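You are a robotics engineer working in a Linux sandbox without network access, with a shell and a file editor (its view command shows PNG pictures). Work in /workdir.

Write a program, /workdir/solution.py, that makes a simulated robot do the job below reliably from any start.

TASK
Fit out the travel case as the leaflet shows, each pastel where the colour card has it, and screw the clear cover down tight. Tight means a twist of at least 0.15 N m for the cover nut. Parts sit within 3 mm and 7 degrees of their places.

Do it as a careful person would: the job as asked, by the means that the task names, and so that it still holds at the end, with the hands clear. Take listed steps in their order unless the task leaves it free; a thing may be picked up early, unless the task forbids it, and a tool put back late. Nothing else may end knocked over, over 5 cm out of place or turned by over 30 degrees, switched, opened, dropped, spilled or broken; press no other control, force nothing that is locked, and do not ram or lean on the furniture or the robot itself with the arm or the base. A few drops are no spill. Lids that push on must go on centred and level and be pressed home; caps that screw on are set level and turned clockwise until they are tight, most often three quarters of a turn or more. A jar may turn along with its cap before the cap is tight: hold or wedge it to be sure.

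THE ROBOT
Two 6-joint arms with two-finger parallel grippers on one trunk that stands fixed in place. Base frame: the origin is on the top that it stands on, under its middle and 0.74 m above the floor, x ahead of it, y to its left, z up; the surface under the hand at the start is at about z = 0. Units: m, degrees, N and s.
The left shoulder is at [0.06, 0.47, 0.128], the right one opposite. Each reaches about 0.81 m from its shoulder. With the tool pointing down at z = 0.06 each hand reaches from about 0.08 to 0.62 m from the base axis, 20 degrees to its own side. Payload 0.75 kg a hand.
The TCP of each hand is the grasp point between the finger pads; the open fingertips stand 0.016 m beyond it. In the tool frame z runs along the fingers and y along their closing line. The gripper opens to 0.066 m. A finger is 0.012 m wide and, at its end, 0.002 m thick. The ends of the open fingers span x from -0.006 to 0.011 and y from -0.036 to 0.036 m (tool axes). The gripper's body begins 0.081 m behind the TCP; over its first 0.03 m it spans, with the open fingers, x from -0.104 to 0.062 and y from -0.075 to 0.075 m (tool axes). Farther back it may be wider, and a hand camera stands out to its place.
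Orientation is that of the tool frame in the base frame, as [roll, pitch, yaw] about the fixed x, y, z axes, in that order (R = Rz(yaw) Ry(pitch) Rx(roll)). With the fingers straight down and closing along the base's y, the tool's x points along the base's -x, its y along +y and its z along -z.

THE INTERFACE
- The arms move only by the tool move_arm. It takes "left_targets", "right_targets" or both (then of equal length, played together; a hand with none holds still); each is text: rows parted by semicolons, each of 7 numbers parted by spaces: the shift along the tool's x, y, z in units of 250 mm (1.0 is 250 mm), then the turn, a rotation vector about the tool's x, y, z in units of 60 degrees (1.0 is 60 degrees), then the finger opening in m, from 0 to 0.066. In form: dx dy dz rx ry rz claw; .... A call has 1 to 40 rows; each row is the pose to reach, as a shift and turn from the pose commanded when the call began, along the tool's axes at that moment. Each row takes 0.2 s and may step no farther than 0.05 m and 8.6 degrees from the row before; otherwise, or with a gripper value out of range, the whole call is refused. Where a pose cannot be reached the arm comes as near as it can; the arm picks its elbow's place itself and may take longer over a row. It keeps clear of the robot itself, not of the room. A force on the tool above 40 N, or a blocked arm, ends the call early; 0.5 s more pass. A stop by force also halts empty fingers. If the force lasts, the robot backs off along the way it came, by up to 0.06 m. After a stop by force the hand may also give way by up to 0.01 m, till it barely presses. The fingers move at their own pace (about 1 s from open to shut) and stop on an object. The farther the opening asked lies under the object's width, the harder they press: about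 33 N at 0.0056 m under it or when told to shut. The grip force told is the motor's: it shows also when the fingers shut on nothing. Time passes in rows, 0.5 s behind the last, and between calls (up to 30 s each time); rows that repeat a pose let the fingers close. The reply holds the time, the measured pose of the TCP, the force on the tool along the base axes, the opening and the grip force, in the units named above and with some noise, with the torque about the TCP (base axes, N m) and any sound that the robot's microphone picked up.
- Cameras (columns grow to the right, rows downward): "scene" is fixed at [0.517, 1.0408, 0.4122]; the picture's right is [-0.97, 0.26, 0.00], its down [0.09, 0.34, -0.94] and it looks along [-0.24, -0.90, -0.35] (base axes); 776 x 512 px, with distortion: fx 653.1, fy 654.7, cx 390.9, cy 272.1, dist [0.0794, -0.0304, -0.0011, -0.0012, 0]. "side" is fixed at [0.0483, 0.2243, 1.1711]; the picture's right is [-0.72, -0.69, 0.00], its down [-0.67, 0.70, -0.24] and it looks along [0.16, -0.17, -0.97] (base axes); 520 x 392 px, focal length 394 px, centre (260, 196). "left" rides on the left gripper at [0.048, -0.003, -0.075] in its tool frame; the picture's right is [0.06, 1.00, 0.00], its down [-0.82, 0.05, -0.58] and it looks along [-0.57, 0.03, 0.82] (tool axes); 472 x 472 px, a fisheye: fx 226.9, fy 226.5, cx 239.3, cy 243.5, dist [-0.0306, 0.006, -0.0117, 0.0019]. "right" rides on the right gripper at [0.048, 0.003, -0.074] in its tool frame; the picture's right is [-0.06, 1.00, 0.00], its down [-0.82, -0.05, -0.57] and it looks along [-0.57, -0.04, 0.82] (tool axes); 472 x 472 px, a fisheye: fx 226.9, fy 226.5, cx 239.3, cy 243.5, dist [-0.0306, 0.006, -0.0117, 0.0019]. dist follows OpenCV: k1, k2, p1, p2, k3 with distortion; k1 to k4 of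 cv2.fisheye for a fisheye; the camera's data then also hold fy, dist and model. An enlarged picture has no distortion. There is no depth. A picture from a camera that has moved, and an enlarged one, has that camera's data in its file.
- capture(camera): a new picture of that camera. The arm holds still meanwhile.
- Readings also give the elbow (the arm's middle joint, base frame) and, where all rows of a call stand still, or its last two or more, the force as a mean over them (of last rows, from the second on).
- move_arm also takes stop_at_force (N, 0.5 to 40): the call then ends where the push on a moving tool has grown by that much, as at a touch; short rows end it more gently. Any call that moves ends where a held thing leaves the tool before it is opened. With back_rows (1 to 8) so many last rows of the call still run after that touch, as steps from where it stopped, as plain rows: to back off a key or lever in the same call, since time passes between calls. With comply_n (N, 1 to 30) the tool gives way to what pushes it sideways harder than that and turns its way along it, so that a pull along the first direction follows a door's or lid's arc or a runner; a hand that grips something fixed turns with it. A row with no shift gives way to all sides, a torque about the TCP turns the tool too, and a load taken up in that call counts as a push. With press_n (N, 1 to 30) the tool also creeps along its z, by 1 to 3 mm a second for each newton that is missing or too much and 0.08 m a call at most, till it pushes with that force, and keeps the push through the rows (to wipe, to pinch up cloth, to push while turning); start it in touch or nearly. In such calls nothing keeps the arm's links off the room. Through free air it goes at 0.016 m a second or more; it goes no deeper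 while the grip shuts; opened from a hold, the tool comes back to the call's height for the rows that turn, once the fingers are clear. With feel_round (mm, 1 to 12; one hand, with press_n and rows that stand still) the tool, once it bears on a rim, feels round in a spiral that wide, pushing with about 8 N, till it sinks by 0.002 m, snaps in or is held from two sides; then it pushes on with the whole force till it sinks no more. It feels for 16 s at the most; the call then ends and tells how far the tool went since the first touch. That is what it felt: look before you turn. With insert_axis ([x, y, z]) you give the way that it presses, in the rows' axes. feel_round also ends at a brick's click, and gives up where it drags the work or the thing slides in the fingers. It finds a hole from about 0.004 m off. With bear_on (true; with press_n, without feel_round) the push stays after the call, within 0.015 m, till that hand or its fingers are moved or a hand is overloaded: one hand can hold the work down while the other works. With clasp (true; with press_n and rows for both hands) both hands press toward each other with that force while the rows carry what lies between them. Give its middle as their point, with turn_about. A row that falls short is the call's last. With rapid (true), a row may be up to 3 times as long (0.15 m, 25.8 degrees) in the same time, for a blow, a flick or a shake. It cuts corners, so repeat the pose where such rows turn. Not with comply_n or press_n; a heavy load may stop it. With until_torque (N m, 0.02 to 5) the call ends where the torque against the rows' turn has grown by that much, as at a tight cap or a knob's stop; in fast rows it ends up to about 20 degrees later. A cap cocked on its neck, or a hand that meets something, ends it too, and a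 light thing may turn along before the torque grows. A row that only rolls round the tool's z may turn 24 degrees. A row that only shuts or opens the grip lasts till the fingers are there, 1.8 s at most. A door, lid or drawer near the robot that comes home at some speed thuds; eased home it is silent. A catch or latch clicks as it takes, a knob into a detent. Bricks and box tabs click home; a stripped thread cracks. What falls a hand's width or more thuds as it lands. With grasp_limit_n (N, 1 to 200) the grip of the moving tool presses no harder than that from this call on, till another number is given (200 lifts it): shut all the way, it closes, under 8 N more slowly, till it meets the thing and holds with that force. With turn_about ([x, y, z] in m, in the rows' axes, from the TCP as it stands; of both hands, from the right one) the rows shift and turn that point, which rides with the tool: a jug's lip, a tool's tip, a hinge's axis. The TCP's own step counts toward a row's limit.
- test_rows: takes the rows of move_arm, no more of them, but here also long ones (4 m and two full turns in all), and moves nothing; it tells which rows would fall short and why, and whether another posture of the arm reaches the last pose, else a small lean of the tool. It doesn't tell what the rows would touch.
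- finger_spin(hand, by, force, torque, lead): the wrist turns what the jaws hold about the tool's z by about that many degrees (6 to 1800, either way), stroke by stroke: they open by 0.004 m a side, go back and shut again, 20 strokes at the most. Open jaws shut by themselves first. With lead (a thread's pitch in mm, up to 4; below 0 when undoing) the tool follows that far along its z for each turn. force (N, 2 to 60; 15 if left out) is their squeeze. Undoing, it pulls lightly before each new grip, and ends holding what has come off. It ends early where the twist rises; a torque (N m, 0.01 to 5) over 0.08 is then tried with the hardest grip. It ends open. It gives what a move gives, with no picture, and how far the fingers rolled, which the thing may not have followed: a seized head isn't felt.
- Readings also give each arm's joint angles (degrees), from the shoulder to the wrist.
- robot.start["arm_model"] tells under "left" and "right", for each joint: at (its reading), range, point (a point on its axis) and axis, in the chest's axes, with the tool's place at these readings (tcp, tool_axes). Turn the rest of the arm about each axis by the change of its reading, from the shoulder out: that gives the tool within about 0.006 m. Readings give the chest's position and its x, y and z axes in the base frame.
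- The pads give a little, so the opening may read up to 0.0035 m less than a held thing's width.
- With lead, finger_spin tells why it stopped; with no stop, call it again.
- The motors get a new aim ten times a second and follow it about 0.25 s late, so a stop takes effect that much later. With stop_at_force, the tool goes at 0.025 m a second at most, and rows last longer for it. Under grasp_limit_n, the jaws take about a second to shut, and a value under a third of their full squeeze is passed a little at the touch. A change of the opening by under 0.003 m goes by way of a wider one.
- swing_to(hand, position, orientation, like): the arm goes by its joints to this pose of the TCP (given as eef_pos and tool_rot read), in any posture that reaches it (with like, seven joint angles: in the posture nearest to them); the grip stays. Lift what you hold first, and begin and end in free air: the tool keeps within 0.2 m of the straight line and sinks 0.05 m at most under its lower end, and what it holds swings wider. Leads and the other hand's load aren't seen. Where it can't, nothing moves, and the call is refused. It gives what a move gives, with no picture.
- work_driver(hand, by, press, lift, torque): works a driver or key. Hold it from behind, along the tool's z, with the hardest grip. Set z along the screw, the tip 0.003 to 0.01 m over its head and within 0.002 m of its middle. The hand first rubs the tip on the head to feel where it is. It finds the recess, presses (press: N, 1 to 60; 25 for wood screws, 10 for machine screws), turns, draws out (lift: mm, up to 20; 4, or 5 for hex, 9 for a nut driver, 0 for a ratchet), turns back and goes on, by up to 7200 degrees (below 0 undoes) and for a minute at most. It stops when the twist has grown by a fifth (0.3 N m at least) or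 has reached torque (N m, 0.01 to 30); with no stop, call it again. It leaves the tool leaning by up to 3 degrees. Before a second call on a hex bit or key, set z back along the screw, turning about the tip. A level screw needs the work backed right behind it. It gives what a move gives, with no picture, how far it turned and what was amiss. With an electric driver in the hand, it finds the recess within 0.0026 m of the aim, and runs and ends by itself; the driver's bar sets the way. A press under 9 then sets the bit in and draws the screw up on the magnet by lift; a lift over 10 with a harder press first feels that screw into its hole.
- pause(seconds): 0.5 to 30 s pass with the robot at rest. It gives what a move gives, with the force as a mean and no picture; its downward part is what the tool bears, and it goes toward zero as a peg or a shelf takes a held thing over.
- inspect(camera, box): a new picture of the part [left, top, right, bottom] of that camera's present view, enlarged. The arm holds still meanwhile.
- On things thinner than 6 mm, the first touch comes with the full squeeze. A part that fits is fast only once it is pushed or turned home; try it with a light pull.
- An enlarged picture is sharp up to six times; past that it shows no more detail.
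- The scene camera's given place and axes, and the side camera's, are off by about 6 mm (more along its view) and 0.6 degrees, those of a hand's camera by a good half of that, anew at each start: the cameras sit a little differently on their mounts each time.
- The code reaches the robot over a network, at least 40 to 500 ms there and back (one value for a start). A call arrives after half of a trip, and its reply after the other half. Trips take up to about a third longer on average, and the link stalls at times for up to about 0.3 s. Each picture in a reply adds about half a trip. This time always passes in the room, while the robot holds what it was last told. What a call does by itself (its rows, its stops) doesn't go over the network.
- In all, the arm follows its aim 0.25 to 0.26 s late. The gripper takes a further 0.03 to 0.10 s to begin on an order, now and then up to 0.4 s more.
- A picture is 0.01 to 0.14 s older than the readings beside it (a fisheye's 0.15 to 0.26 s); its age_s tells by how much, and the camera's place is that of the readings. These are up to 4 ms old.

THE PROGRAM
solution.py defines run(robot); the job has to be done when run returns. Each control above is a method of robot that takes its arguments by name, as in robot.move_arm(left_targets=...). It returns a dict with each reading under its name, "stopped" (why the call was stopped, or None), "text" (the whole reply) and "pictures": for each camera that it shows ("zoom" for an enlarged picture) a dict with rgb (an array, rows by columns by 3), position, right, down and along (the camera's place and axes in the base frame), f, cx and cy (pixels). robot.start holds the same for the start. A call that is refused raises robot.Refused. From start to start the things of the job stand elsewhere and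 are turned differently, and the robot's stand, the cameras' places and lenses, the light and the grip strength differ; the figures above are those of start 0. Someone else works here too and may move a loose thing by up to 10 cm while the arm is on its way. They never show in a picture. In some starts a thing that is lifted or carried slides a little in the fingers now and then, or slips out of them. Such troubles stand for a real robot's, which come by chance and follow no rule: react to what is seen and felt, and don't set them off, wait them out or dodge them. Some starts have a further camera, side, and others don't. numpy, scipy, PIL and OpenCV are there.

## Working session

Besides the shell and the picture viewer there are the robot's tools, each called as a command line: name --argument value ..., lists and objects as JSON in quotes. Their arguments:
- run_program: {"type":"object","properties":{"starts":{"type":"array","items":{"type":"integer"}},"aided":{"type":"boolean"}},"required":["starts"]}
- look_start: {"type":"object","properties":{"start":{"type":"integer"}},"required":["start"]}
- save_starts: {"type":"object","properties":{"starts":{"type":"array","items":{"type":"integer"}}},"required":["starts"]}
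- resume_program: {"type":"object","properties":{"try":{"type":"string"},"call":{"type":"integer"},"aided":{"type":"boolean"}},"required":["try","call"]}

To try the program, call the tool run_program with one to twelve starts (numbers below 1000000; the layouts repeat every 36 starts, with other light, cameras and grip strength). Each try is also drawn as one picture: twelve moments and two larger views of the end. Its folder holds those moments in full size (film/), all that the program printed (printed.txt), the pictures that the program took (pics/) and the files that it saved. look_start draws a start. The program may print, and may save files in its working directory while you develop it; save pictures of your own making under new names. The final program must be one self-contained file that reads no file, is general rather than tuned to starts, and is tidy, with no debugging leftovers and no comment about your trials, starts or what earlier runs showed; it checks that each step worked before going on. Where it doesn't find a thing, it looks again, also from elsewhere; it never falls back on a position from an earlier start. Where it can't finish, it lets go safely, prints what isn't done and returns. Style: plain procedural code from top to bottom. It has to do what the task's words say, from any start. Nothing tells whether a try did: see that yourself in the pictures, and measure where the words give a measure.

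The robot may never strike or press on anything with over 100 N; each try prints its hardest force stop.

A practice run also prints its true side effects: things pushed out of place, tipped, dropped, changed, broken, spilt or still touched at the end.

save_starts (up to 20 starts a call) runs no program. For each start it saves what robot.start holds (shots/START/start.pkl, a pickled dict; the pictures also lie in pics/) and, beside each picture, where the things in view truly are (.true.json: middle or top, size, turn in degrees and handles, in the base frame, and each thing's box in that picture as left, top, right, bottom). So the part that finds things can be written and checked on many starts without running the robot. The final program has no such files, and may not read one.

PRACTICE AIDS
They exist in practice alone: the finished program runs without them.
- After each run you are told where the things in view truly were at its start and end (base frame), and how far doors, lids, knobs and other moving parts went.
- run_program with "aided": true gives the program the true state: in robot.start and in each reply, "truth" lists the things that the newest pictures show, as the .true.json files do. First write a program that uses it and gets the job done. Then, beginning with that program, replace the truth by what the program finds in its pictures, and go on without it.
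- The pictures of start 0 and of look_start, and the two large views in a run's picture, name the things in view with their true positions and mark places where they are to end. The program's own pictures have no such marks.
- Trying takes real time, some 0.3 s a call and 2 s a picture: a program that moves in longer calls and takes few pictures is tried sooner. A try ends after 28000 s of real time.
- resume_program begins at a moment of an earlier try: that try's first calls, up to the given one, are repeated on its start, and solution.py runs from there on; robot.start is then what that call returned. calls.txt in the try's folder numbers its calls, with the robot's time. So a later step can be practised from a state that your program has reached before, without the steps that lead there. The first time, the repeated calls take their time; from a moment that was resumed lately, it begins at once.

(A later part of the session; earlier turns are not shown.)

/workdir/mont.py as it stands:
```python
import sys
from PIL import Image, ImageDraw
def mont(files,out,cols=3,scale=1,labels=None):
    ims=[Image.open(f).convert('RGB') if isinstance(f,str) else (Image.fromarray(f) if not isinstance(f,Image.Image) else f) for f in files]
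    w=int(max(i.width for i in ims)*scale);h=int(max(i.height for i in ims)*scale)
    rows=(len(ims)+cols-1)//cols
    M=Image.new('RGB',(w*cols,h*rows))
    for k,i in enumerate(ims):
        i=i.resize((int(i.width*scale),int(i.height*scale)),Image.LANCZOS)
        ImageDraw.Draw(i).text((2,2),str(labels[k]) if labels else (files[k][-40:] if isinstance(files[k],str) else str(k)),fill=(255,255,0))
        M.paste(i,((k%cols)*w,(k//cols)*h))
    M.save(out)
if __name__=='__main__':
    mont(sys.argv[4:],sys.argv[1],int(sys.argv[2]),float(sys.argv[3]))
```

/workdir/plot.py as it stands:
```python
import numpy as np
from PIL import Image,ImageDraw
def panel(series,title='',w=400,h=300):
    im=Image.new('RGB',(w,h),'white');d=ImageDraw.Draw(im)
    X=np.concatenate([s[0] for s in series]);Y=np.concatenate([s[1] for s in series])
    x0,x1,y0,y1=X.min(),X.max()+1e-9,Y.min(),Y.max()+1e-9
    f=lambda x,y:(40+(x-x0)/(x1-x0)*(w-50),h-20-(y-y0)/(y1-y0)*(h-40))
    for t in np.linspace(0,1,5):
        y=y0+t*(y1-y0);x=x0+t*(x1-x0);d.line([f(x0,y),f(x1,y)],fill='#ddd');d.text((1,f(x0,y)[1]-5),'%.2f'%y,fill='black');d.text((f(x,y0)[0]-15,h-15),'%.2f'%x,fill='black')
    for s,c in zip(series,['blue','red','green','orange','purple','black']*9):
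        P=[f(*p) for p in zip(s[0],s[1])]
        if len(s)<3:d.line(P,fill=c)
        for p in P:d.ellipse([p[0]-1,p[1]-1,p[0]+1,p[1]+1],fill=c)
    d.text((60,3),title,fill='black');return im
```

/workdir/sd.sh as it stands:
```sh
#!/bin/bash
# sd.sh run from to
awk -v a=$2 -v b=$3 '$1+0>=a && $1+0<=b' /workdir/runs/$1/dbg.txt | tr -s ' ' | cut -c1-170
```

```bash
cd /workdir && cat src/75_survey.py src/80_handle.py src/90_job.py dev.py lib.py sf.py
```

```text
# ---------------------------------------------------------------- looking the table over

LOOKOUTS = ((0.49, 0.40, 0.25, 0, 10), (0.45, 0.17, 0.28, 0, 30), (0.43, 0.12, 0.22, 0, 0), (0.26, 0.06, 0.2, -60, 0),
            (0.09, 0.13, 0.2, -80, 0), (0.14, 0.22, 0.2, -70, -15), (0.28, 0.26, 0.2, -20, -10), (0.33, 0.45, 0.23, 0, -10))


def look_around(world):
    """Views of the whole table from high above, by one hand after the other."""
    views = []
    for arm in world["arms"]:
        park(arm)
    for arm in world["arms"]:
        arm["opening"] = OPEN
        for x, y, z, yaw, lean in LOOKOUTS:
            follow(arm, way_through(arm, [tool_of(arm), down(x, y * arm["side"], z, yaw * arm["side"] * DEG, lean * DEG)]))
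            views.append(look(arm))
    return views


def survey(world):
    """Find the fixtures and calibrate the arms. Gives the views that were taken."""
    views = look_around(world)
    for arm in world["arms"]:
        calibrate_mount(arm, [view for view in views if view["arm"] is arm])
    for view in map(posed, views):
        score, pose = rough_case(view)
        seen = sight_case(world, view, pose, spread(10, 2), (16, 6)) if score > 0.45 else None
        if seen is not None:
            world["case"] = seen
    if "case" not in world:
        raise Trouble("the case is not in sight")
    calibrate(world)
    views = [posed(view) for view in views]
    world["boards"] = find_boards(views)
    world["colours"] = read_card(views, world["boards"][0][0])
    world["rack"] = find_rack(world, views)
    world["tray"] = find_tray(world, views)
    world["loose"] = [{"kind": "divider", "pose": world["rack"] @ shift(0, y, RACK_FLOOR)} for y in ROW_X]
    for arm in world["arms"]:
        for x, y, z, yaw, lean in ((-0.06, 0.06, 0.12, 0, 0), (0, 0.05, 0.11, -90, 15), (0, 0.13, 0.1, -170, 0)):
            travel(world, arm, within_reach(arm, world["case"] @ down(x, y * arm["side"], z, yaw * arm["side"] * DEG, lean * DEG)))
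            sight_case(world, look(arm), world["case"], spread(3, 0.7), (6,))
    calibrate(world)
    return [posed(view) for view in views]


def take_stock(world, views):
    """Note where the parts lie that are still to be fitted."""
    wanted = [place["kind"] for place in world["to do"] if place["kind"] != "divider"]
    found = [thing for kind in sorted(set(wanted)) for thing in find_loose(world, views, kind)]
    for thing in found:
        thing["evidence"] -= 0.25 * sum(apart(thing["pose"], pose) < 10 * MM for pose in world["vacant"])
    world["loose"] = [thing for thing in world["loose"] if thing["kind"] == "divider"]
    for thing in sorted(found, key=lambda thing: -thing["evidence"]):
        if thing["kind"] in wanted and all(apart(thing["pose"], other["pose"]) > 17 * MM for other in world["loose"]):
            if thing["kind"] == "cover":
                thing["pose"] = cover_around(nearest_views(views, thing["pose"], 6), thing["pose"])
            wanted.remove(thing["kind"])
            world["loose"].append(thing)
    world["stock taken"] = True
    dbg("STOCK missing", wanted, [(t["kind"], round(float(t["evidence"]), 2)) for t in world["loose"][-3:] if "evidence" in t], len(found))  #D


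def choices(world, place):
    """The loose things that belong at the place. Pastels are shared out among all open pockets by their colours."""
    things = [thing for thing in world["loose"] if thing["kind"] == place["kind"]]
    if place["kind"] != "pastel" or not things:
        return things
    pockets = [other for other in world["to do"] if other["kind"] == "pastel"]
    unlike = np.array([[norm(thing["colour"] - world["colours"][pocket["field"]]) for pocket in pockets] for thing in things])
    return [things[i] for i, j in zip(*linear_sum_assignment(np.minimum(unlike, 0.5))) if pockets[j] is place and unlike[i, j] < 0.36]
# ---------------------------------------------------------------- taking up and setting down

SQUEEZE = {"divider": 200, "pastel": 14, "cover": 200, "nut": 20}
ENTRY = {"divider": 23 * MM, "pastel": 6 * MM, "cover": 17 * MM, "nut": 14 * MM}
PLAY = {"divider": 0.6 * MM, "pastel": 1.2 * MM, "cover": 1.2 * MM, "nut": 0.8 * MM}
HOVER = {"divider": 36 * MM, "pastel": 25 * MM, "cover": 31 * MM, "nut": 28 * MM}
PITCH, STROKE_END, TIGHT = 1 * MM, 155 * DEG, 0.15


def take_off_list(things, thing):
    things[:] = [other for other in things if other is not thing]


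def look_at(world, arm, thing):
    """Find the thing's pose anew from close by."""
    view = look(arm)
    seen = recognise(world, [view], thing["kind"], thing["pose"], spread([4, 4, 0.7], [0.3, 0.3, 3 if thing["kind"] == "divider" else 8]))
    if seen["evidence"] < 0.68:
        world["vacant"].append(thing["pose"])
        world["stock taken"] = False
        raise Trouble(f"the {thing['kind']} is not where it was")
    if thing["kind"] == "cover":
        seen["pose"] = flat(*seen["pose"][:3, 3], yaw_of(thing["pose"]))
    thing.update(seen)


def take_up(world, arm, thing, grip):
    kind, held = thing["kind"], inv(grip["tool"])
    glide(arm, shift(z=22 * MM) @ thing["pose"] @ grip["tool"])
    if lower(arm, held, thing["pose"], 10 * MM, 4 * MM) > 3 * MM:
        raise Trouble(f"the fingers don't get around the {kind}")
    set_fingers(arm, 0, SQUEEZE[kind])
    dbg("width", arm["width"])  #D
    if not -4 * MM < arm["width"] - grip["width"] < 2 * MM or arm["width"] < 2 * MM:
        set_fingers(arm, min(max(grip["opening"], arm["width"] + 6 * MM), OPEN))
        raise Trouble(f"the fingers missed the {kind}")
    take_off_list(world["loose"], thing)
    arm["load"] = thing
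    held[[0, 2], 3] = (inv(tool_of(arm)) @ thing["pose"])[[0, 2], 3]
    thing.update(held=held, grip=grip)
    if kind == "cover":
        draw_clear(world, arm)


def look_at_load(arm):
    """Find how the thing lies in the fingers. Gives the view, less what the thing hides."""
    view, thing = look(arm), arm["load"]
    kind, closing = thing["kind"], abs(thing["held"][1, :3])
    expected, size = view["tool"] @ thing["held"], SIZE[MARK[kind]]
    views = [view] * (kind == "divider") + [look_closely(view, apply(expected, size * [0, 0, 0.7]), 0.5 * size[0] + 10 * MM)]
    fits = [fit_pose(views, SHAPE[kind], expected, spread((1.5 - closing) * [1, 1, 0.4], 0.7 + 1.5 * closing), (16, 5)),
            fit_pose(views, SHAPE[kind], expected, spread(3 - 2.5 * closing, 2 + 5 * closing), (48, 14, 5))]
    fit = fits[int(fits[1]["share"] > fits[0]["share"] + 0.06)]
    dbg_fit("held" + str([round(float(f["share"]), 2) for f in fits]), views, SHAPE[kind], fit, expected)  #D
    if fit["share"] > 0.4:
        thing["held"] = inv(view["tool"]) @ fit["pose"]
    return masked(view, [points_on(MARK[kind], view["tool"] @ thing["held"])])


def let_go(world, arm):
    thing, arm["load"] = arm["load"], None
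    thing["pose"] = tool_of(arm) @ thing["held"]
    world["loose"].append(thing)
    set_fingers(arm, thing["grip"]["opening"])
    rise(arm)


def lay_down(world, arm, spot):
    """Lay what the hand holds on the table."""
    thing = arm["load"]
    travel(world, arm, shift(z=18 * MM) @ spot @ inv(thing["held"]))
    look_at_load(arm)
    lower(arm, thing["held"], spot, 2 * MM, 3 * MM)
    let_go(world, arm)
    thing["pose"] = level(thing["pose"], spot[2, 3])


def case_as_seen(world, view):
    seen = sight_case(world, view, world["case"], spread(2, 0.5), (4,))
    return world["case"] if seen is None else seen


def insert(world, arm, seat):
    """Line up what the hand holds with its seat, a pose in the case's frame, and lower it home."""
    thing = arm["load"]
    kind, goal = thing["kind"], world["case"] @ seat
    for _ in range(6):
        travel(world, arm, shift(z=HOVER[kind]) @ goal @ inv(thing["held"]))
        goal = case_as_seen(world, look_at_load(arm)) @ seat
        off = untwist(inv(goal) @ tool_of(arm) @ thing["held"])
        dbg("line up", off * U)  #D
        if norm(off[3:5]) > 4 * DEG:
            continue
        left = lower(arm, thing["held"], goal, ENTRY[kind], PLAY[kind], SIZE[kind][0])
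        dbg("LEFT", kind, round(left / MM, 1))  #D
        if left < (9.5 * MM if kind == "nut" else 3 * MM):
            return
    raise Trouble(f"the {kind} does not go home")


def look_at_seat(world, arm, kind, seat):
    """Where the hand's camera sees a seat in the case, and the fit of a part near it."""
    view, size = look(arm), SIZE[MARK[kind]]
    goal = case_as_seen(world, masked(view, [points_on(MARK[kind], world["case"] @ seat)])) @ seat
    view = look_closely(view, apply(goal, size * [0, 0, 0.7]), 0.5 * size[0] + 10 * MM)
    fit = fit_pose([view], SHAPE[kind], goal, spread(2, 3), (16, 5))
    dbg_fit("seated " + kind, [view], SHAPE[kind], fit, goal)  #D
    return goal, fit


def run_down(arm, lowest):
    """Turn the nut between the fingers by one stroke and go back for the next. Tells whether it has become snug."""
    set_fingers(arm, 0, SQUEEZE["nut"])
    stroke, snug = STROKE_END - joints(arm, arm["reading"])[5], False
    height = max(tool_of(arm)[2, 3] - PITCH, lowest)
    try:
        roll(arm, stroke, 8.4, PITCH * stroke / (2 * np.pi), until_torque=0.1)
    except Trouble:
        snug = True
    centre = np.r_[tool_of(arm)[:2, 3], height]
    dbg("stroke", tool_of(arm)[:3, 3] / MM, round(lowest / MM), arm["width"], arm["twist"], arm["push"])  #D
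    set_fingers(arm, SIZE["nut"][0] + 14 * MM)
    roll(arm, -STROKE_END - joints(arm, arm["reading"])[5], 22)
    send(arm, [shift(*0.6 * (centre - tool_of(arm)[:3, 3])) @ arm["command"]] * 3)
    return snug


def tighten(arm):
    """Turn a snug nut on in small steps with the full grip. Gives the twist that it bore, less the wrist's friction."""
    idle, twists = [], [0, 0]
    for _ in range(3):
        roll(arm, 4 * DEG, 5)
        idle.append(arm["twist"])
    set_fingers(arm, 0)
    while len(twists) < 26 and sorted(twists)[-2] < 9 * TIGHT:
        roll(arm, 4 * DEG, 5)
        twists.append(arm["twist"] - np.mean(idle))
    dbg("TWISTS", LOG[-1][2][arm["name"] + "_grasp_force"], idle, np.array(twists[2:]))  #D
    set_fingers(arm, SIZE["nut"][0] + 14 * MM)
    return sorted(twists)[-2]


def screw_down(world, arm, seat):
    """Screw the nut that the hand has set on its stud down tight."""
    lowest = (world["case"] @ seat @ arm["load"]["grip"]["tool"])[2, 3]
    arm["load"] = None
    for stroke in range(16):
        if run_down(arm, lowest) or stroke > 8:
            goal, fit = look_at_seat(world, arm, "nut", seat)
            if fit["pose"][2, 3] < goal[2, 3] + 2.5 * MM and tighten(arm) > 1.2 * TIGHT:
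                return
    raise Trouble("the nut does not get tight")
# ---------------------------------------------------------------- the job

def list_places():
    """The places to fill, in the leaflet's order, with their poses in the case's frame."""
    places = [{"kind": "divider", "name": f"divider {k + 1}", "seat": flat(0, y, SLOT_FLOOR)} for k, y in enumerate(SLOT_Y)]
    places += [{"kind": "pastel", "name": f"pastel {k % 3 + 1} of bay {k // 3 + 1}", "seat": flat(x, y, POCKET_FLOOR, np.pi / 2), "field": k}
               for k, (y, x) in enumerate(itertools.product(BAY_Y, ROW_X))]
    places += [{"kind": "cover", "name": "the cover", "seat": flat(0, 0, CASE_TOP, np.pi / 2)}]
    return places + [{"kind": "nut", "name": f"nut {k + 1}", "seat": flat(0, y, CASE_TOP + SIZE["cover"][2])} for k, y in enumerate(STUD_Y)]


def plan(world, thing, place):
    """The arm, the grip and the goal for the thing's next move, and whether that is its last."""
    room, kind = obstacles(world, thing), thing["kind"]
    goals = [world["case"] @ place["seat"] @ turn("z", yaw * DEG) for yaw in range(0, 360, 30 if kind == "nut" else 180)]
    firsts, lasts = holds(world, room, kind, thing["pose"]), holds(world, room, kind, goals[0])
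    direct = direct_move(room, [hold for hold in firsts if hold[2]["fits"]], goals)
    by_table = move_by_table(room, firsts, [hold for hold in lasts if hold[2]["fits"]]) if direct[0] > 3 else [np.inf]
    dbg("PLAN", place["name"], round(direct[0], 1), round(by_table[0], 1))  #D
    if min(direct[0], by_table[0]) == np.inf:
        raise Trouble(f"no grip takes the {kind} to its place")
    return (*direct[1:], True) if direct[0] < by_table[0] + 2.5 else (*by_table[1:], False)


def check_seat(world, arm, thing, place):
    look_at_seat(world, arm, thing["kind"], place["seat"])
    corners = points_on(MARK[thing["kind"]], place["seat"])
    world["fitted"][place["name"]] = np.r_[np.c_[corners.min(0) - MM, corners.max(0) + MM].ravel(), 0][None]
    take_off_list(world["loose"], thing)


def advance(world, place):
    """Move the part for this place once. Tells whether it is home now."""
    for arm in world["arms"]:
        if arm["load"]:
            lay_down(world, arm, arm["load"]["pose"])
    if not world["stock taken"] or not choices(world, place):
        take_stock(world, look_around(world))
    if not choices(world, place):
        raise Trouble("it is nowhere in sight")
    thing = min(choices(world, place), key=lambda thing: apart(thing["pose"], world["case"] @ place["seat"]))
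    arm, grip, goal, last = plan(world, thing, place)
    arm["opening"] = grip["opening"]
    travel(world, arm, raised(thing["pose"] @ grip["tool"], 0.075))
    look_at(world, arm, thing)
    if all(other is not thing for other in choices(world, place)):
        return False
    take_up(world, arm, thing, grip)
    if not last:
        lay_down(world, arm, goal)
        return False
    insert(world, arm, inv(world["case"]) @ goal)
    if thing["kind"] == "nut":
        screw_down(world, arm, place["seat"])
        rise(arm)
    else:
        let_go(world, arm)
    check_seat(world, arm, thing, place)
    return True


def fill(world, place):
    for _ in range(6):
        try:
            if advance(world, place):
                return
        except Dropped as trouble:
            for arm in world["arms"]:
                if arm["load"]:
                    dbg("DROPPED", trouble, (tool_of(arm) @ arm["load"]["held"])[:3, 3] / MM, arm["load"]["pose"][:3, 3] / MM, arm["width"])  #D
                    arm["load"], world["stock taken"] = None, False
                    set_fingers(arm, OPEN)
                    KEEP.setdefault("drop", []).append(slim(look(arm)))  #D
        except Trouble as trouble:
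            dbg("TROUBLE", trouble)  #D
    raise Trouble("it failed too often")


def run(robot):
    world = {"arms": [new_arm(name, robot) for name in ("left", "right")], "to do": list_places(), "fitted": {}, "vacant": []}
    try:
        for arm in world["arms"][::-1]:
            note(arm, robot.start)
            swing(arm, resting_pose(arm))
        take_stock(world, survey(world))
        while world["to do"]:
            fill(world, world["to do"][0])
            world["to do"].pop(0)
    except Trouble as trouble:
        print(f"Not done: {', '.join(place['name'] for place in world['to do'][:1])} ({trouble}).")
    for arm in world["arms"]:
        park(arm)


import pickle, time, traceback
LOG=[];TXT=[];FITS=[];KEEP={}
np.set_printoptions(precision=2,suppress=True,linewidth=200)
U=np.array([1e3]*3+[180/np.pi]*3)
def dbg(*a): TXT.append('%d '%(len(LOG)-1)+' '.join(str(x) for x in a))
def dbg_fit(name,views,shape,fit,expected):
    dbg('fit#%d'%len(FITS),name,fit['count'],round(fit['share'],2),untwist(inv(expected)@fit['pose'])*U)
    v=views[-1]
    FITS.append((name,{k:x for k,x in v.items() if k in('rgb','f','fy','cx','cy','dist','model','camera','tool')},np.packbits(v['free']>0),apply(fit['pose'],shape(eye_in(v,fit['pose']))[:,:3]).astype(np.float32),fit['pose'],expected))
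class Spy:
    def __init__(s,r): s.r=r;s.start=r.start;s.Refused=r.Refused;LOG.append(('start',{},r.start))
    def __getattr__(s,n):
        def f(**k):
            try: x=getattr(s.r,n)(**k)
            except s.Refused as e: LOG.append((n,k,str(e)));dbg('REFUSED',n,e);raise
            LOG.append((n,k,x))
            if x.get('stopped'): dbg('STOPPED',x['stopped'])
            for a in x:
                if 'sound' in a or 'hear' in a: dbg('SOUND',a,x[a])
            return x
        return f
_run=run
_ts=take_stock
def slim(v): return {**{k:x for k,x in v.items() if k not in('image','free','field','arm')},'hand':v['arm']['name']}
def take_stock(world,views):
    import copy
    KEEP.setdefault('stock',[]).append((copy.deepcopy({**world,'arms':[{**a,'robot':None} for a in world['arms']]}),[slim(v) for v in views]));_ts(world,views)
def run(robot):
    t=time.time()
    try: _run(Spy(robot))
    except Exception: dbg(traceback.format_exc());raise
    finally:
        dbg('real time',round(time.time()-t),'cpu',round(time.process_time()))
        pickle.dump(LOG,open('log.pkl','wb'));pickle.dump((FITS,KEEP),open('fits.pkl','wb'));open('dbg.txt','w').write('\n'.join(TXT)+'\n')
import pickle,sys,glob,time,os
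sys.path.insert(0,'/workdir')
for _f in sorted(glob.glob('/workdir/src/*.py')): exec(compile(open(_f).read(),_f,'exec'))
from plot import panel
from mont import mont
np.set_printoptions(precision=2,suppress=True,linewidth=200)
U=np.array([1e3]*3+[180/np.pi]*3)
def overlay(view,items,z=2,crop=None):
    im=cv2.resize(view['rgb'],None,fx=z,fy=z,interpolation=cv2.INTER_CUBIC)
    fr=cv2.resize(view['free'],None,fx=z,fy=z)>0.5
    im[fr^ndimage.binary_erosion(fr)]=(255,0,255)
    for (pts),c in zip(items,[(0,255,0),(255,0,0),(0,255,255),(255,255,0)]*20):
        for u in (project(view,pts)+.5)*z:
            if 0<=u[0]<im.shape[1] and 0<=u[1]<im.shape[0]: im[int(u[1]),int(u[0])]=c
    if crop is not None:
        c=(project(view,np.array([crop[0]]))[0]+.5)*z;return cv2.getRectSubPix(im,(crop[1],crop[1]),(float(int(c[0]))+.5,float(int(c[1]))+.5))
    return im
def shp(view,shape,pose): return apply(pose,shape(eye_in(view,pose))[:,:3])
def rd(r,h):
    T=shift(*r[h+'_eef_pos']);T[:3,:3]=Rotation.from_euler('xyz',r[h+'_tool_rot'],degrees=True).as_matrix();return T
def dbg(*a):
    if VERB[0]: print(*a)
VERB=[0];DBG=[]
def dbg_fit(name,views,shape,fit,expected):
    DBG.append((views[-1],fit,shape));dbg('fit',name,fit['count'],round(fit['share'],2),untwist(inv(expected)@fit['pose'])*U)
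def loadfits(d):
    F,K=pickle.load(open(d+'/fits.pkl','rb'))
    return [(n,{**v,'free':cv2.distanceTransform(np.unpackbits(fr)[:v['rgb'][...,0].size].reshape(v['rgb'].shape[:2]),cv2.DIST_L2,3),'image':cv2.GaussianBlur(np.float32(v['rgb']),(0,0),.6)},P,T,*X) for n,v,fr,P,T,*X in F],K
def ray(v,u):
    x,y=(u[0]-v['cx'])/v['f'],(u[1]-v['cy'])/v.get('fy',v['f'])
    if v.get('model')=='fisheye': x,y=cv2.fisheye.undistortPoints(np.array([[[x,y]]],float),np.eye(3),np.array(v['dist'],float))[0,0]
    d=v['camera'][:3,:3]@[x,y,1];return v['camera'][:3,3],d/norm(d)
def tri(obs):
    R=[ray(v,u) for v,u in obs];A=[np.eye(3)-np.outer(d,d) for o,d in R];P=np.linalg.solve(sum(A),sum(a@o for a,(o,d) in zip(A,R)));return P,[round(norm(a@(P-o))*1e3,2) for a,(o,d) in zip(A,R)]
def onz(v,u,z):
    o,d=ray(v,u);return o+d*(z-o[2])/d[2]
def fat(w,v):
    a=w['arms'][v['hand']=='right'];a['reading'],a['width']=v['reading'],v['opening'];return new_view(a,v,v['aim'])
def loadworld(s):
    d=sorted(glob.glob('/workdir/runs/01[56]_start%d'%s))[0];_,K=pickle.load(open(d+'/fits.pkl','rb'));w=K['world']
    return w,[fat(w,v) for v in K['views']],[(t,fat(w,v)) for t,v in K['close']]
SS=(0,1,3,4,5,15,17,18,24,27,31,34)
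N='red orange yellow blue purple pink brown green teal black grey white'.split()
_lw=loadworld
def loadworld(s):
    w,V,C=_lw(s);w.update(pickle.load(open('/workdir/WW.pkl','rb'))[s]);return w,V,C
def plain(v):
    rgb=v['rgb'];rows,columns=np.indices(rgb.shape[:2]);field=np.pad(np.ones_like(rows)[1:-1,1:-1],1)>0
    if v.get('model')=='fisheye': field&=(np.hypot(columns-v['cx'],rows-v['cy'])<1.04*v['f'])&(rows<.87*len(rgb))
    return masked({**v,'free':field,'image':cv2.GaussianBlur(np.float32(rgb),(0,0),.6)},[apply(v['tool'],b) for b in finger_bodies(v['opening'])])
def stretch(im):
    im=np.float32(im);g=im.mean(2);m=g>.5*np.percentile(g,80);lo,hi=np.percentile(g[m],[1,99]);return np.uint8(np.clip((im-im[m].mean(0)+g[m].mean()-lo)/(hi-lo+8)*220+20,0,255))
# show fits: sf.py cols size run:idx,idx.. run:idx..   (idx may end in c for a crop)
from lib import *
I=[];L=[];S=int(sys.argv[2])
for a in sys.argv[3:]:
    r,ix=a.split(':');F,_=loadfits('runs/%s_start%s'%tuple(r.split('_')))
    for i in ix.split(','):
        n,v,P,T,*_=F[int(i.rstrip('c'))];z=2 if len(v['rgb'])<S or i[-1]=='c' else 1
        im=overlay(v,[],z)
        for u in (project(v,P)+.5)*z: cv2.circle(im,(int(u[0]),int(u[1])),int(len(im)>1.3*S and i[-1]!='c'),(0,255,0),-1)
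        if i[-1]=='c': c=(project(v,P.mean(0))+.5)*z;im=cv2.getRectSubPix(im,(S,S),(int(c[0])+.5,int(c[1])+.5))
        I.append(cv2.resize(im,(S,S),interpolation=cv2.INTER_AREA));L.append('%s %s %s %d'%(r,i,n,len(v['rgb'])))
mont(I,'v/a.png',int(sys.argv[1]),1,L)
```

```bash
cd /workdir && grep -n "PLAN\|TROUBLE\|LEFT\|line up\|STOPPED\|DROPPED" runs/023_start14/dbg.txt | tr -s ' ' | cut -c1-150 | head -40; ./sd.sh 023_start14 50 125
```

```text
57:47 PLAN divider 1 1.0 inf
77:62 line up [-4.66 -0.26 37.33 -0.46 -3.58 0.59]
93:76 LEFT divider 13.7
99:80 line up [ 1.2 0.37 41.59 -1.43 -10.71 -0.25]
105:84 line up [ 0.75 -0.33 37.64 -2.68 0.04 0.15]
124:101 LEFT divider 4.4
130:105 line up [ 1.2 0.23 39.57 0.15 6.56 0.54]
136:109 line up [ 0.27 1.3 38.29 0.45 0.04 0.38]
152:123 LEFT divider 6.9
158:127 line up [-0.64 1.16 35.66 -0.8 5.37 0.33]
159:127 TROUBLE the divider does not go home
168:135 PLAN divider 1 1.8 inf
180:143 TROUBLE the fingers don't get around the divider
181:143 PLAN divider 1 7.0 7.3
187:146 TROUBLE the divider is not where it was
210:180 PLAN divider 1 7.0 7.3
215:182 TROUBLE the divider is not where it was
236:216 PLAN divider 1 7.0 7.3
241:218 TROUBLE the divider is not where it was
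262:252 PLAN divider 1 7.0 7.3
267:254 TROUBLE the divider is not where it was
50 fit#18 divider 215 0.91 [ 0.79 -0.14 -0.36 -0.58 0. 0.04]
50 evidence 1.17 [0.89 0.74 0.57]
51 follow 3 [-0.34 0.09 -0.26] [-0.05 -0.17 0.08] [ 0.14 0.04 0.25 -0.18 -0.27 0.15]
51 lower [ 0.31 -0.01 -21.73] 0.09 1.76 11.7
52 lower [ -0.03 0.43 -16.51] 0.07 2.37 6.5
53 lower [ 0.3 -0.27 -12.52] 0.06 2.24 2.5
54 lower [-0.28 0.46 -8.8 ] 0.04 2.13 -1.2
55 lower [-0.16 -0.14 -4.49] 0.03 2.04 -5.5
56 lower [-0.13 -0.16 -2.28] 0.02 2.11 -7.7
57 lower [-0.49 -0.25 -0.18] 0.02 2.22 -9.8
58 width 0.004
59 follow 6 [-0.68 0.5 -1.41] [ 0.29 0.24 -0.09] [ 0.08 0. -0.02 -0.07 0.05 0.01]
59 travel left gap 31 0 13
60 follow 16 [0.72 0.04 0.91] [ 0.2 -0.2 -0.28] [ 0. -0.01 -0. 0.01 -0.01 0. ]
62 fit#19 held[0.87, 0.9] 281 0.87 [-3.76 -0.25 0.49 -0.85 -3.6 0.4 ]
62 fit#20 case 732 0.93 [ 0.12 0.06 -0.14 0.18 -0.18 0.07]
62 line up [-4.66 -0.26 37.33 -0.46 -3.58 0.59]
62 lower [ -4.55 -0.15 -37.34] -0.59 2.17 14.3
63 lower [ -2.39 -0.49 -32.65] -0.1 1.97 9.6
64 lower [ 1.29 0.09 -27.43] 0.37 1.83 4.4
65 lower [ 1.39 -0.74 -24.85] -0.03 -0.28 1.9
66 lower [ 0.24 -0.15 -24.54] -0.03 -0.58 1.5
67 lower [ -0.32 0.45 -23.45] -0.03 -0.53 0.5
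68 lower [ -0.62 0.55 -23.45] -0.03 0.5 0.5
69 lower [ -0.32 0.1 -22.65] -0.13 0.18 -0.4
70 lower [ -0.22 0.14 -22.15] -0.23 2.96 -0.9
71 lower [ -0.14 0.12 -21.03] -0.24 3.59 -2.0
72 lower [ -0.55 0.2 -19.71] -0.35 4.1 -3.3
73 lower [ 0.51 -0.73 -19.63] -0.65 -0.39 -3.4
74 lower [ -1.07 0.59 -17.18] -0.67 4.74 -5.8
75 lower [ 0.44 -0.57 -16.6 ] -0.87 1.17 -6.4
76 lower [ -0.4 0.43 -13.67] -0.78 5.27 -9.3
76 LEFT divider 13.7
77 follow 5 [-2.92 -0.01 -4.57] [-0.56 0.45 0.03] [-0.06 0.23 0.16 -0.03 0.02 0.09]
77 travel left gap 1000 0 1
78 follow 4 [ 2.12 -0.52 2.72] [0.34 0.05 0.03] [ 0.16 -0.1 -0.14 -0.1 0.02 0.3 ]
80 fit#21 held[0.79, 0.87] 216 0.87 [ 3.29 -0.47 3.06 -1.74 -10.94 -0.17]
80 fit#22 case 755 0.95 [0. 0.34 0.06 0.15 0.11 0.07]
80 line up [ 1.2 0.37 41.59 -1.43 -10.71 -0.25]
81 follow 2 [-1.29 0.14 -2.97] [-0.17 0.32 0.04] [-0.1 -0.08 0.37 0.22 -0.29 -0.16]
81 travel left gap 28 0 2
82 follow 5 [ 0.53 -0.74 0.99] [ 0.14 -0.13 -0.17] [-0.02 -0.13 0.06 0.13 -0.08 -0.07]
84 fit#23 held[0.81, 0.9] 217 0.9 [ 1.38 -1.06 0.57 -2.8 -0.02 0.05]
84 fit#24 case 765 0.91 [-0.04 0.31 0.06 0.09 0.05 0.11]
84 line up [ 0.75 -0.33 37.64 -2.68 0.04 0.15]
84 lower [ 0.72 -0.27 -37.64] -0.15 1.98 14.6
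85 lower [ 0.6 0.07 -32.63] 0.08 3.29 9.6
86 lower [ -0.22 0.02 -30.82] 0.21 5.2 7.8
87 lower [ -1.08 -0.38 -28.11] -0.24 5.34 5.1
88 lower [ -1.75 -0.46 -25.71] -0.28 5.21 2.7
89 lower [ -1.9 -0.58 -25.4 ] -0.29 6.76 2.4
90 lower [ -1.94 -0.94 -25.2 ] -0.32 5.05 2.2
91 lower [ -1.45 -1.68 -24.1 ] -0.15 2.95 1.1
92 lower [ -1.42 -1.51 -22.5 ] -0.17 3.41 -0.5
93 lower [ -1.47 -1.59 -21.29] -0.41 3.51 -1.7
94 lower [ -1.49 -1.12 -19.79] -0.51 3.42 -3.2
95 lower [ -1.07 -0.88 -16.49] -0.64 4.02 -6.5
96 lower [ -1.41 -1.2 -13.48] -0.63 4.59 -9.5
97 lower [ -1.25 -1.03 -10.17] -0.65 4.53 -12.8
98 lower [-1.19 -0.65 -5.07] -0.89 5.01 -17.9
99 lower [-1.21 -1.04 -4.57] -0.88 8.65 -18.4
100 lower [-1.23 -1.1 -4.48] -0.99 5.17 -18.5
101 lower [-1.2 -0.94 -4.36] -1.13 14.45 -18.6
101 LEFT divider 4.4
102 follow 6 [-11.62 -7.38 -7.87] [-0.11 1.28 1.26] [-1.41 0.53 0.39 -0.76 -0.18 -0.04]
102 travel left gap 1000 0 1
103 follow 4 [-2.29 -0.81 2.84] [ 0.5 -0.12 -0.12] [-0.28 -0.12 0.02 -0.02 -0.17 -0.05]
105 fit#25 held[0.97, 0.94] 305 0.97 [-0.21 -0.15 0.48 -0.27 6.37 0.49]
105 fit#26 case 829 0.9 [-1.01 -0.33 -0.09 0.01 0.13 0.08]
105 line up [ 1.2 0.23 39.57 0.15 6.56 0.54]
106 follow 2 [-0.27 1.29 -4.51] [-0.43 0.05 0.14] [-0.08 0.45 -0.33 0.21 0.03 0.03]
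106 travel left gap 1000 0 1
107 follow 4 [ 0.42 -1.36 2.54] [ 0.25 -0.01 -0.25] [-0.02 0.04 -0.38 -0.1 0.21 0.14]
109 fit#27 held[0.97, 0.9] 184 0.97 [ 0.67 -0.02 0.11 0.03 0.15 0.14]
109 fit#28 case 796 0.89 [-1.04 -0.36 0.12 0.14 0.03 0.04]
109 line up [ 0.27 1.3 38.29 0.45 0.04 0.38]
109 lower [ 0.24 1.4 -38.28] -0.38 2.32 15.3
110 lower [ 0.1 1.28 -32.25] 0.11 3.96 9.3
111 lower [ -0.62 1.38 -30.13] 0.05 5.09 7.1
112 lower [ -0.92 0.83 -28.81] 0.07 5.35 5.8
113 lower [ -0.88 0.41 -27. ] -0.04 5.46 4.0
114 lower [ -0.88 0.41 -26.8 ] 0.06 10.87 3.8
115 lower [ -0.73 -0.7 -26. ] 0.11 3.57 3.0
116 lower [ 0.11 -0.78 -23.98] 0.18 4.25 1.0
117 lower [ 1.15 -1.52 -22.68] -0.04 4.16 -0.3
118 lower [ 0.72 -1.62 -19.12] -0.03 0.39 -3.9
119 lower [ 0.74 -1.54 -15.74] -0.07 3.36 -7.3
120 lower [ -0.03 -1.18 -12.85] -0.09 5.67 -10.2
121 lower [-0.86 -0.43 -9.38] -0.13 11.71 -13.6
122 lower [-0.81 -0.51 -8.99] -0.16 4.7 -14.0
123 lower [-0.83 -0.07 -6.86] -0.14 11.91 -16.1
123 LEFT divider 6.9
124 follow 6 [ -3.7 1.59 -12.67] [-1.04 1.31 0.32] [-0.24 0.36 0.15 -0.05 -0.43 -0.09]
124 travel left gap 1000 0 1
125 follow 4 [ 0.02 -0.68 3.35] [ 0.02 -0.36 -0.22] [-0.18 -0.7 -0.37 0.09 -0.22 -0.25]
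```

```bash
cd /workdir && cat > tr.py <<'E'
# tr.py run name from to : truth of things whose name contains `name`
from lib import *
L=pickle.load(open('runs/%s/log.pkl'%sys.argv[1],'rb'))
for i in range(int(sys.argv[3]),min(len(L),int(sys.argv[4])+1)):
    n,k,r=L[i]
    if isinstance(r,str): print(i,r);continue
    h='left' if 'left_targets' in k or k.get('camera')=='left' or k.get('hand')=='left' else 'right'
    o=[]
    for t in r.get('truth',[]):
        if sys.argv[2] in t['name']: o.append('%s %s yaw %s tilt %s'%(t['name'],np.array(t['centre'])*1e3,t.get('yaw'),t.get('tilt')))
    print(i,n[:7],*([np.array(r[h+'_eef_pos'])*1e3,r[h+'_force'],r[h+'_grip_width']] if h+'_eef_pos' in r else []),*o)
E
python3 - <<'E'
import pickle
L=pickle.load(open('/workdir/runs/023_start14/log.pkl','rb'))
print(L[62][2].keys());print(L[63][2]['truth'][:6]);print(L[63][2]['text'][:900])
E
python3 sf.py 3 500 023_14:18,19,20,21,23,24
```

```text
dict_keys(['stopped', 'text', '0.87 times; it has an f, cx and cy of its own', 'truth', 'pictures'])
[{'name': 'case divider', 'centre': [0.196, 0.1, 0.015], 'size': [0.005, 0.126, 0.022], 'yaw': 0.0, 'tilt': 0, 'foot_top_z': [0.004, 0.027]}, {'name': 'case divider', 'centre': [0.23, 0.1, 0.015], 'size': [0.005, 0.126, 0.022], 'yaw': 0.0, 'tilt': 0, 'foot_top_z': [0.004, 0.027]}, {'name': 'case divider', 'centre': [0.383, 0.166, 0.05], 'size': [0.005, 0.126, 0.022], 'yaw': 90.0, 'tilt': 0, 'foot_top_z': [0.039, 0.062]}, {'name': 'yellow half stick', 'centre': [0.365, -0.28, 0.012], 'size': [0.045, 0.017, 0.017], 'yaw': -5.0, 'tilt': 0, 'foot_top_z': [0.004, 0.021]}, {'name': 'orange half stick', 'centre': [0.32, -0.151, 0.012], 'size': [0.045, 0.017, 0.017], 'yaw': -127.0, 'tilt': 0, 'foot_top_z': [0.004, 0.021]}, {'name': 'red half stick',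 'centre': [0.364, -0.072, 0.008], 'size': [0.045, 0.017, 0.017], 'yaw': -1.0, 'tilt': 0, 'foot_top_z': [0.0, 0.017]}]
t: 145.9
left_eef_pos: [0.3869, 0.1645, 0.0656]
left_tool_rot: [-180.0, 1.5, 179.9]
left_force: [1.2, -0.6, 2.2]
left_mean force: [1.02, -0.33, 1.97]
left_torque: [0.05, 0.04, 0.03]
left_grip_width: 0.004
left_grasp_force: 28.5
left_joint angles: [43.6, 22.1, 0.0, 91.2, -1.1, 65.7, 43.9]
left_elbow: [0.1819, 0.3539, 0.3838]
right_eef_pos: [0.3315, -0.4462, 0.2362]
right_tool_rot: [177.9, -8.4, 178.9]
right_force: [-0.2, 0.4, -0.3]
right_mean force: [0.86, 0.11, -0.34]
right_torque: [-0.03, 0.01, -0.07]
right_grip_width: 0.0659
right_grasp_force: 0.2
right_joint angles: [3.1, -11.0, 0.0, 101.0, 2.7, 98.2, 4.5]
right_elbow: [0.061, -0.4701, 0.434]
left joints allow a turn about the tool's z of: [220.0, -130.0]
chest position: [-0.0, -0.0, 0.1279]
chest axes: [[1.0, 0.0, 0.0], [0.0, 1.0, 0.0], [0.0, 0.0, 1.0]]
```

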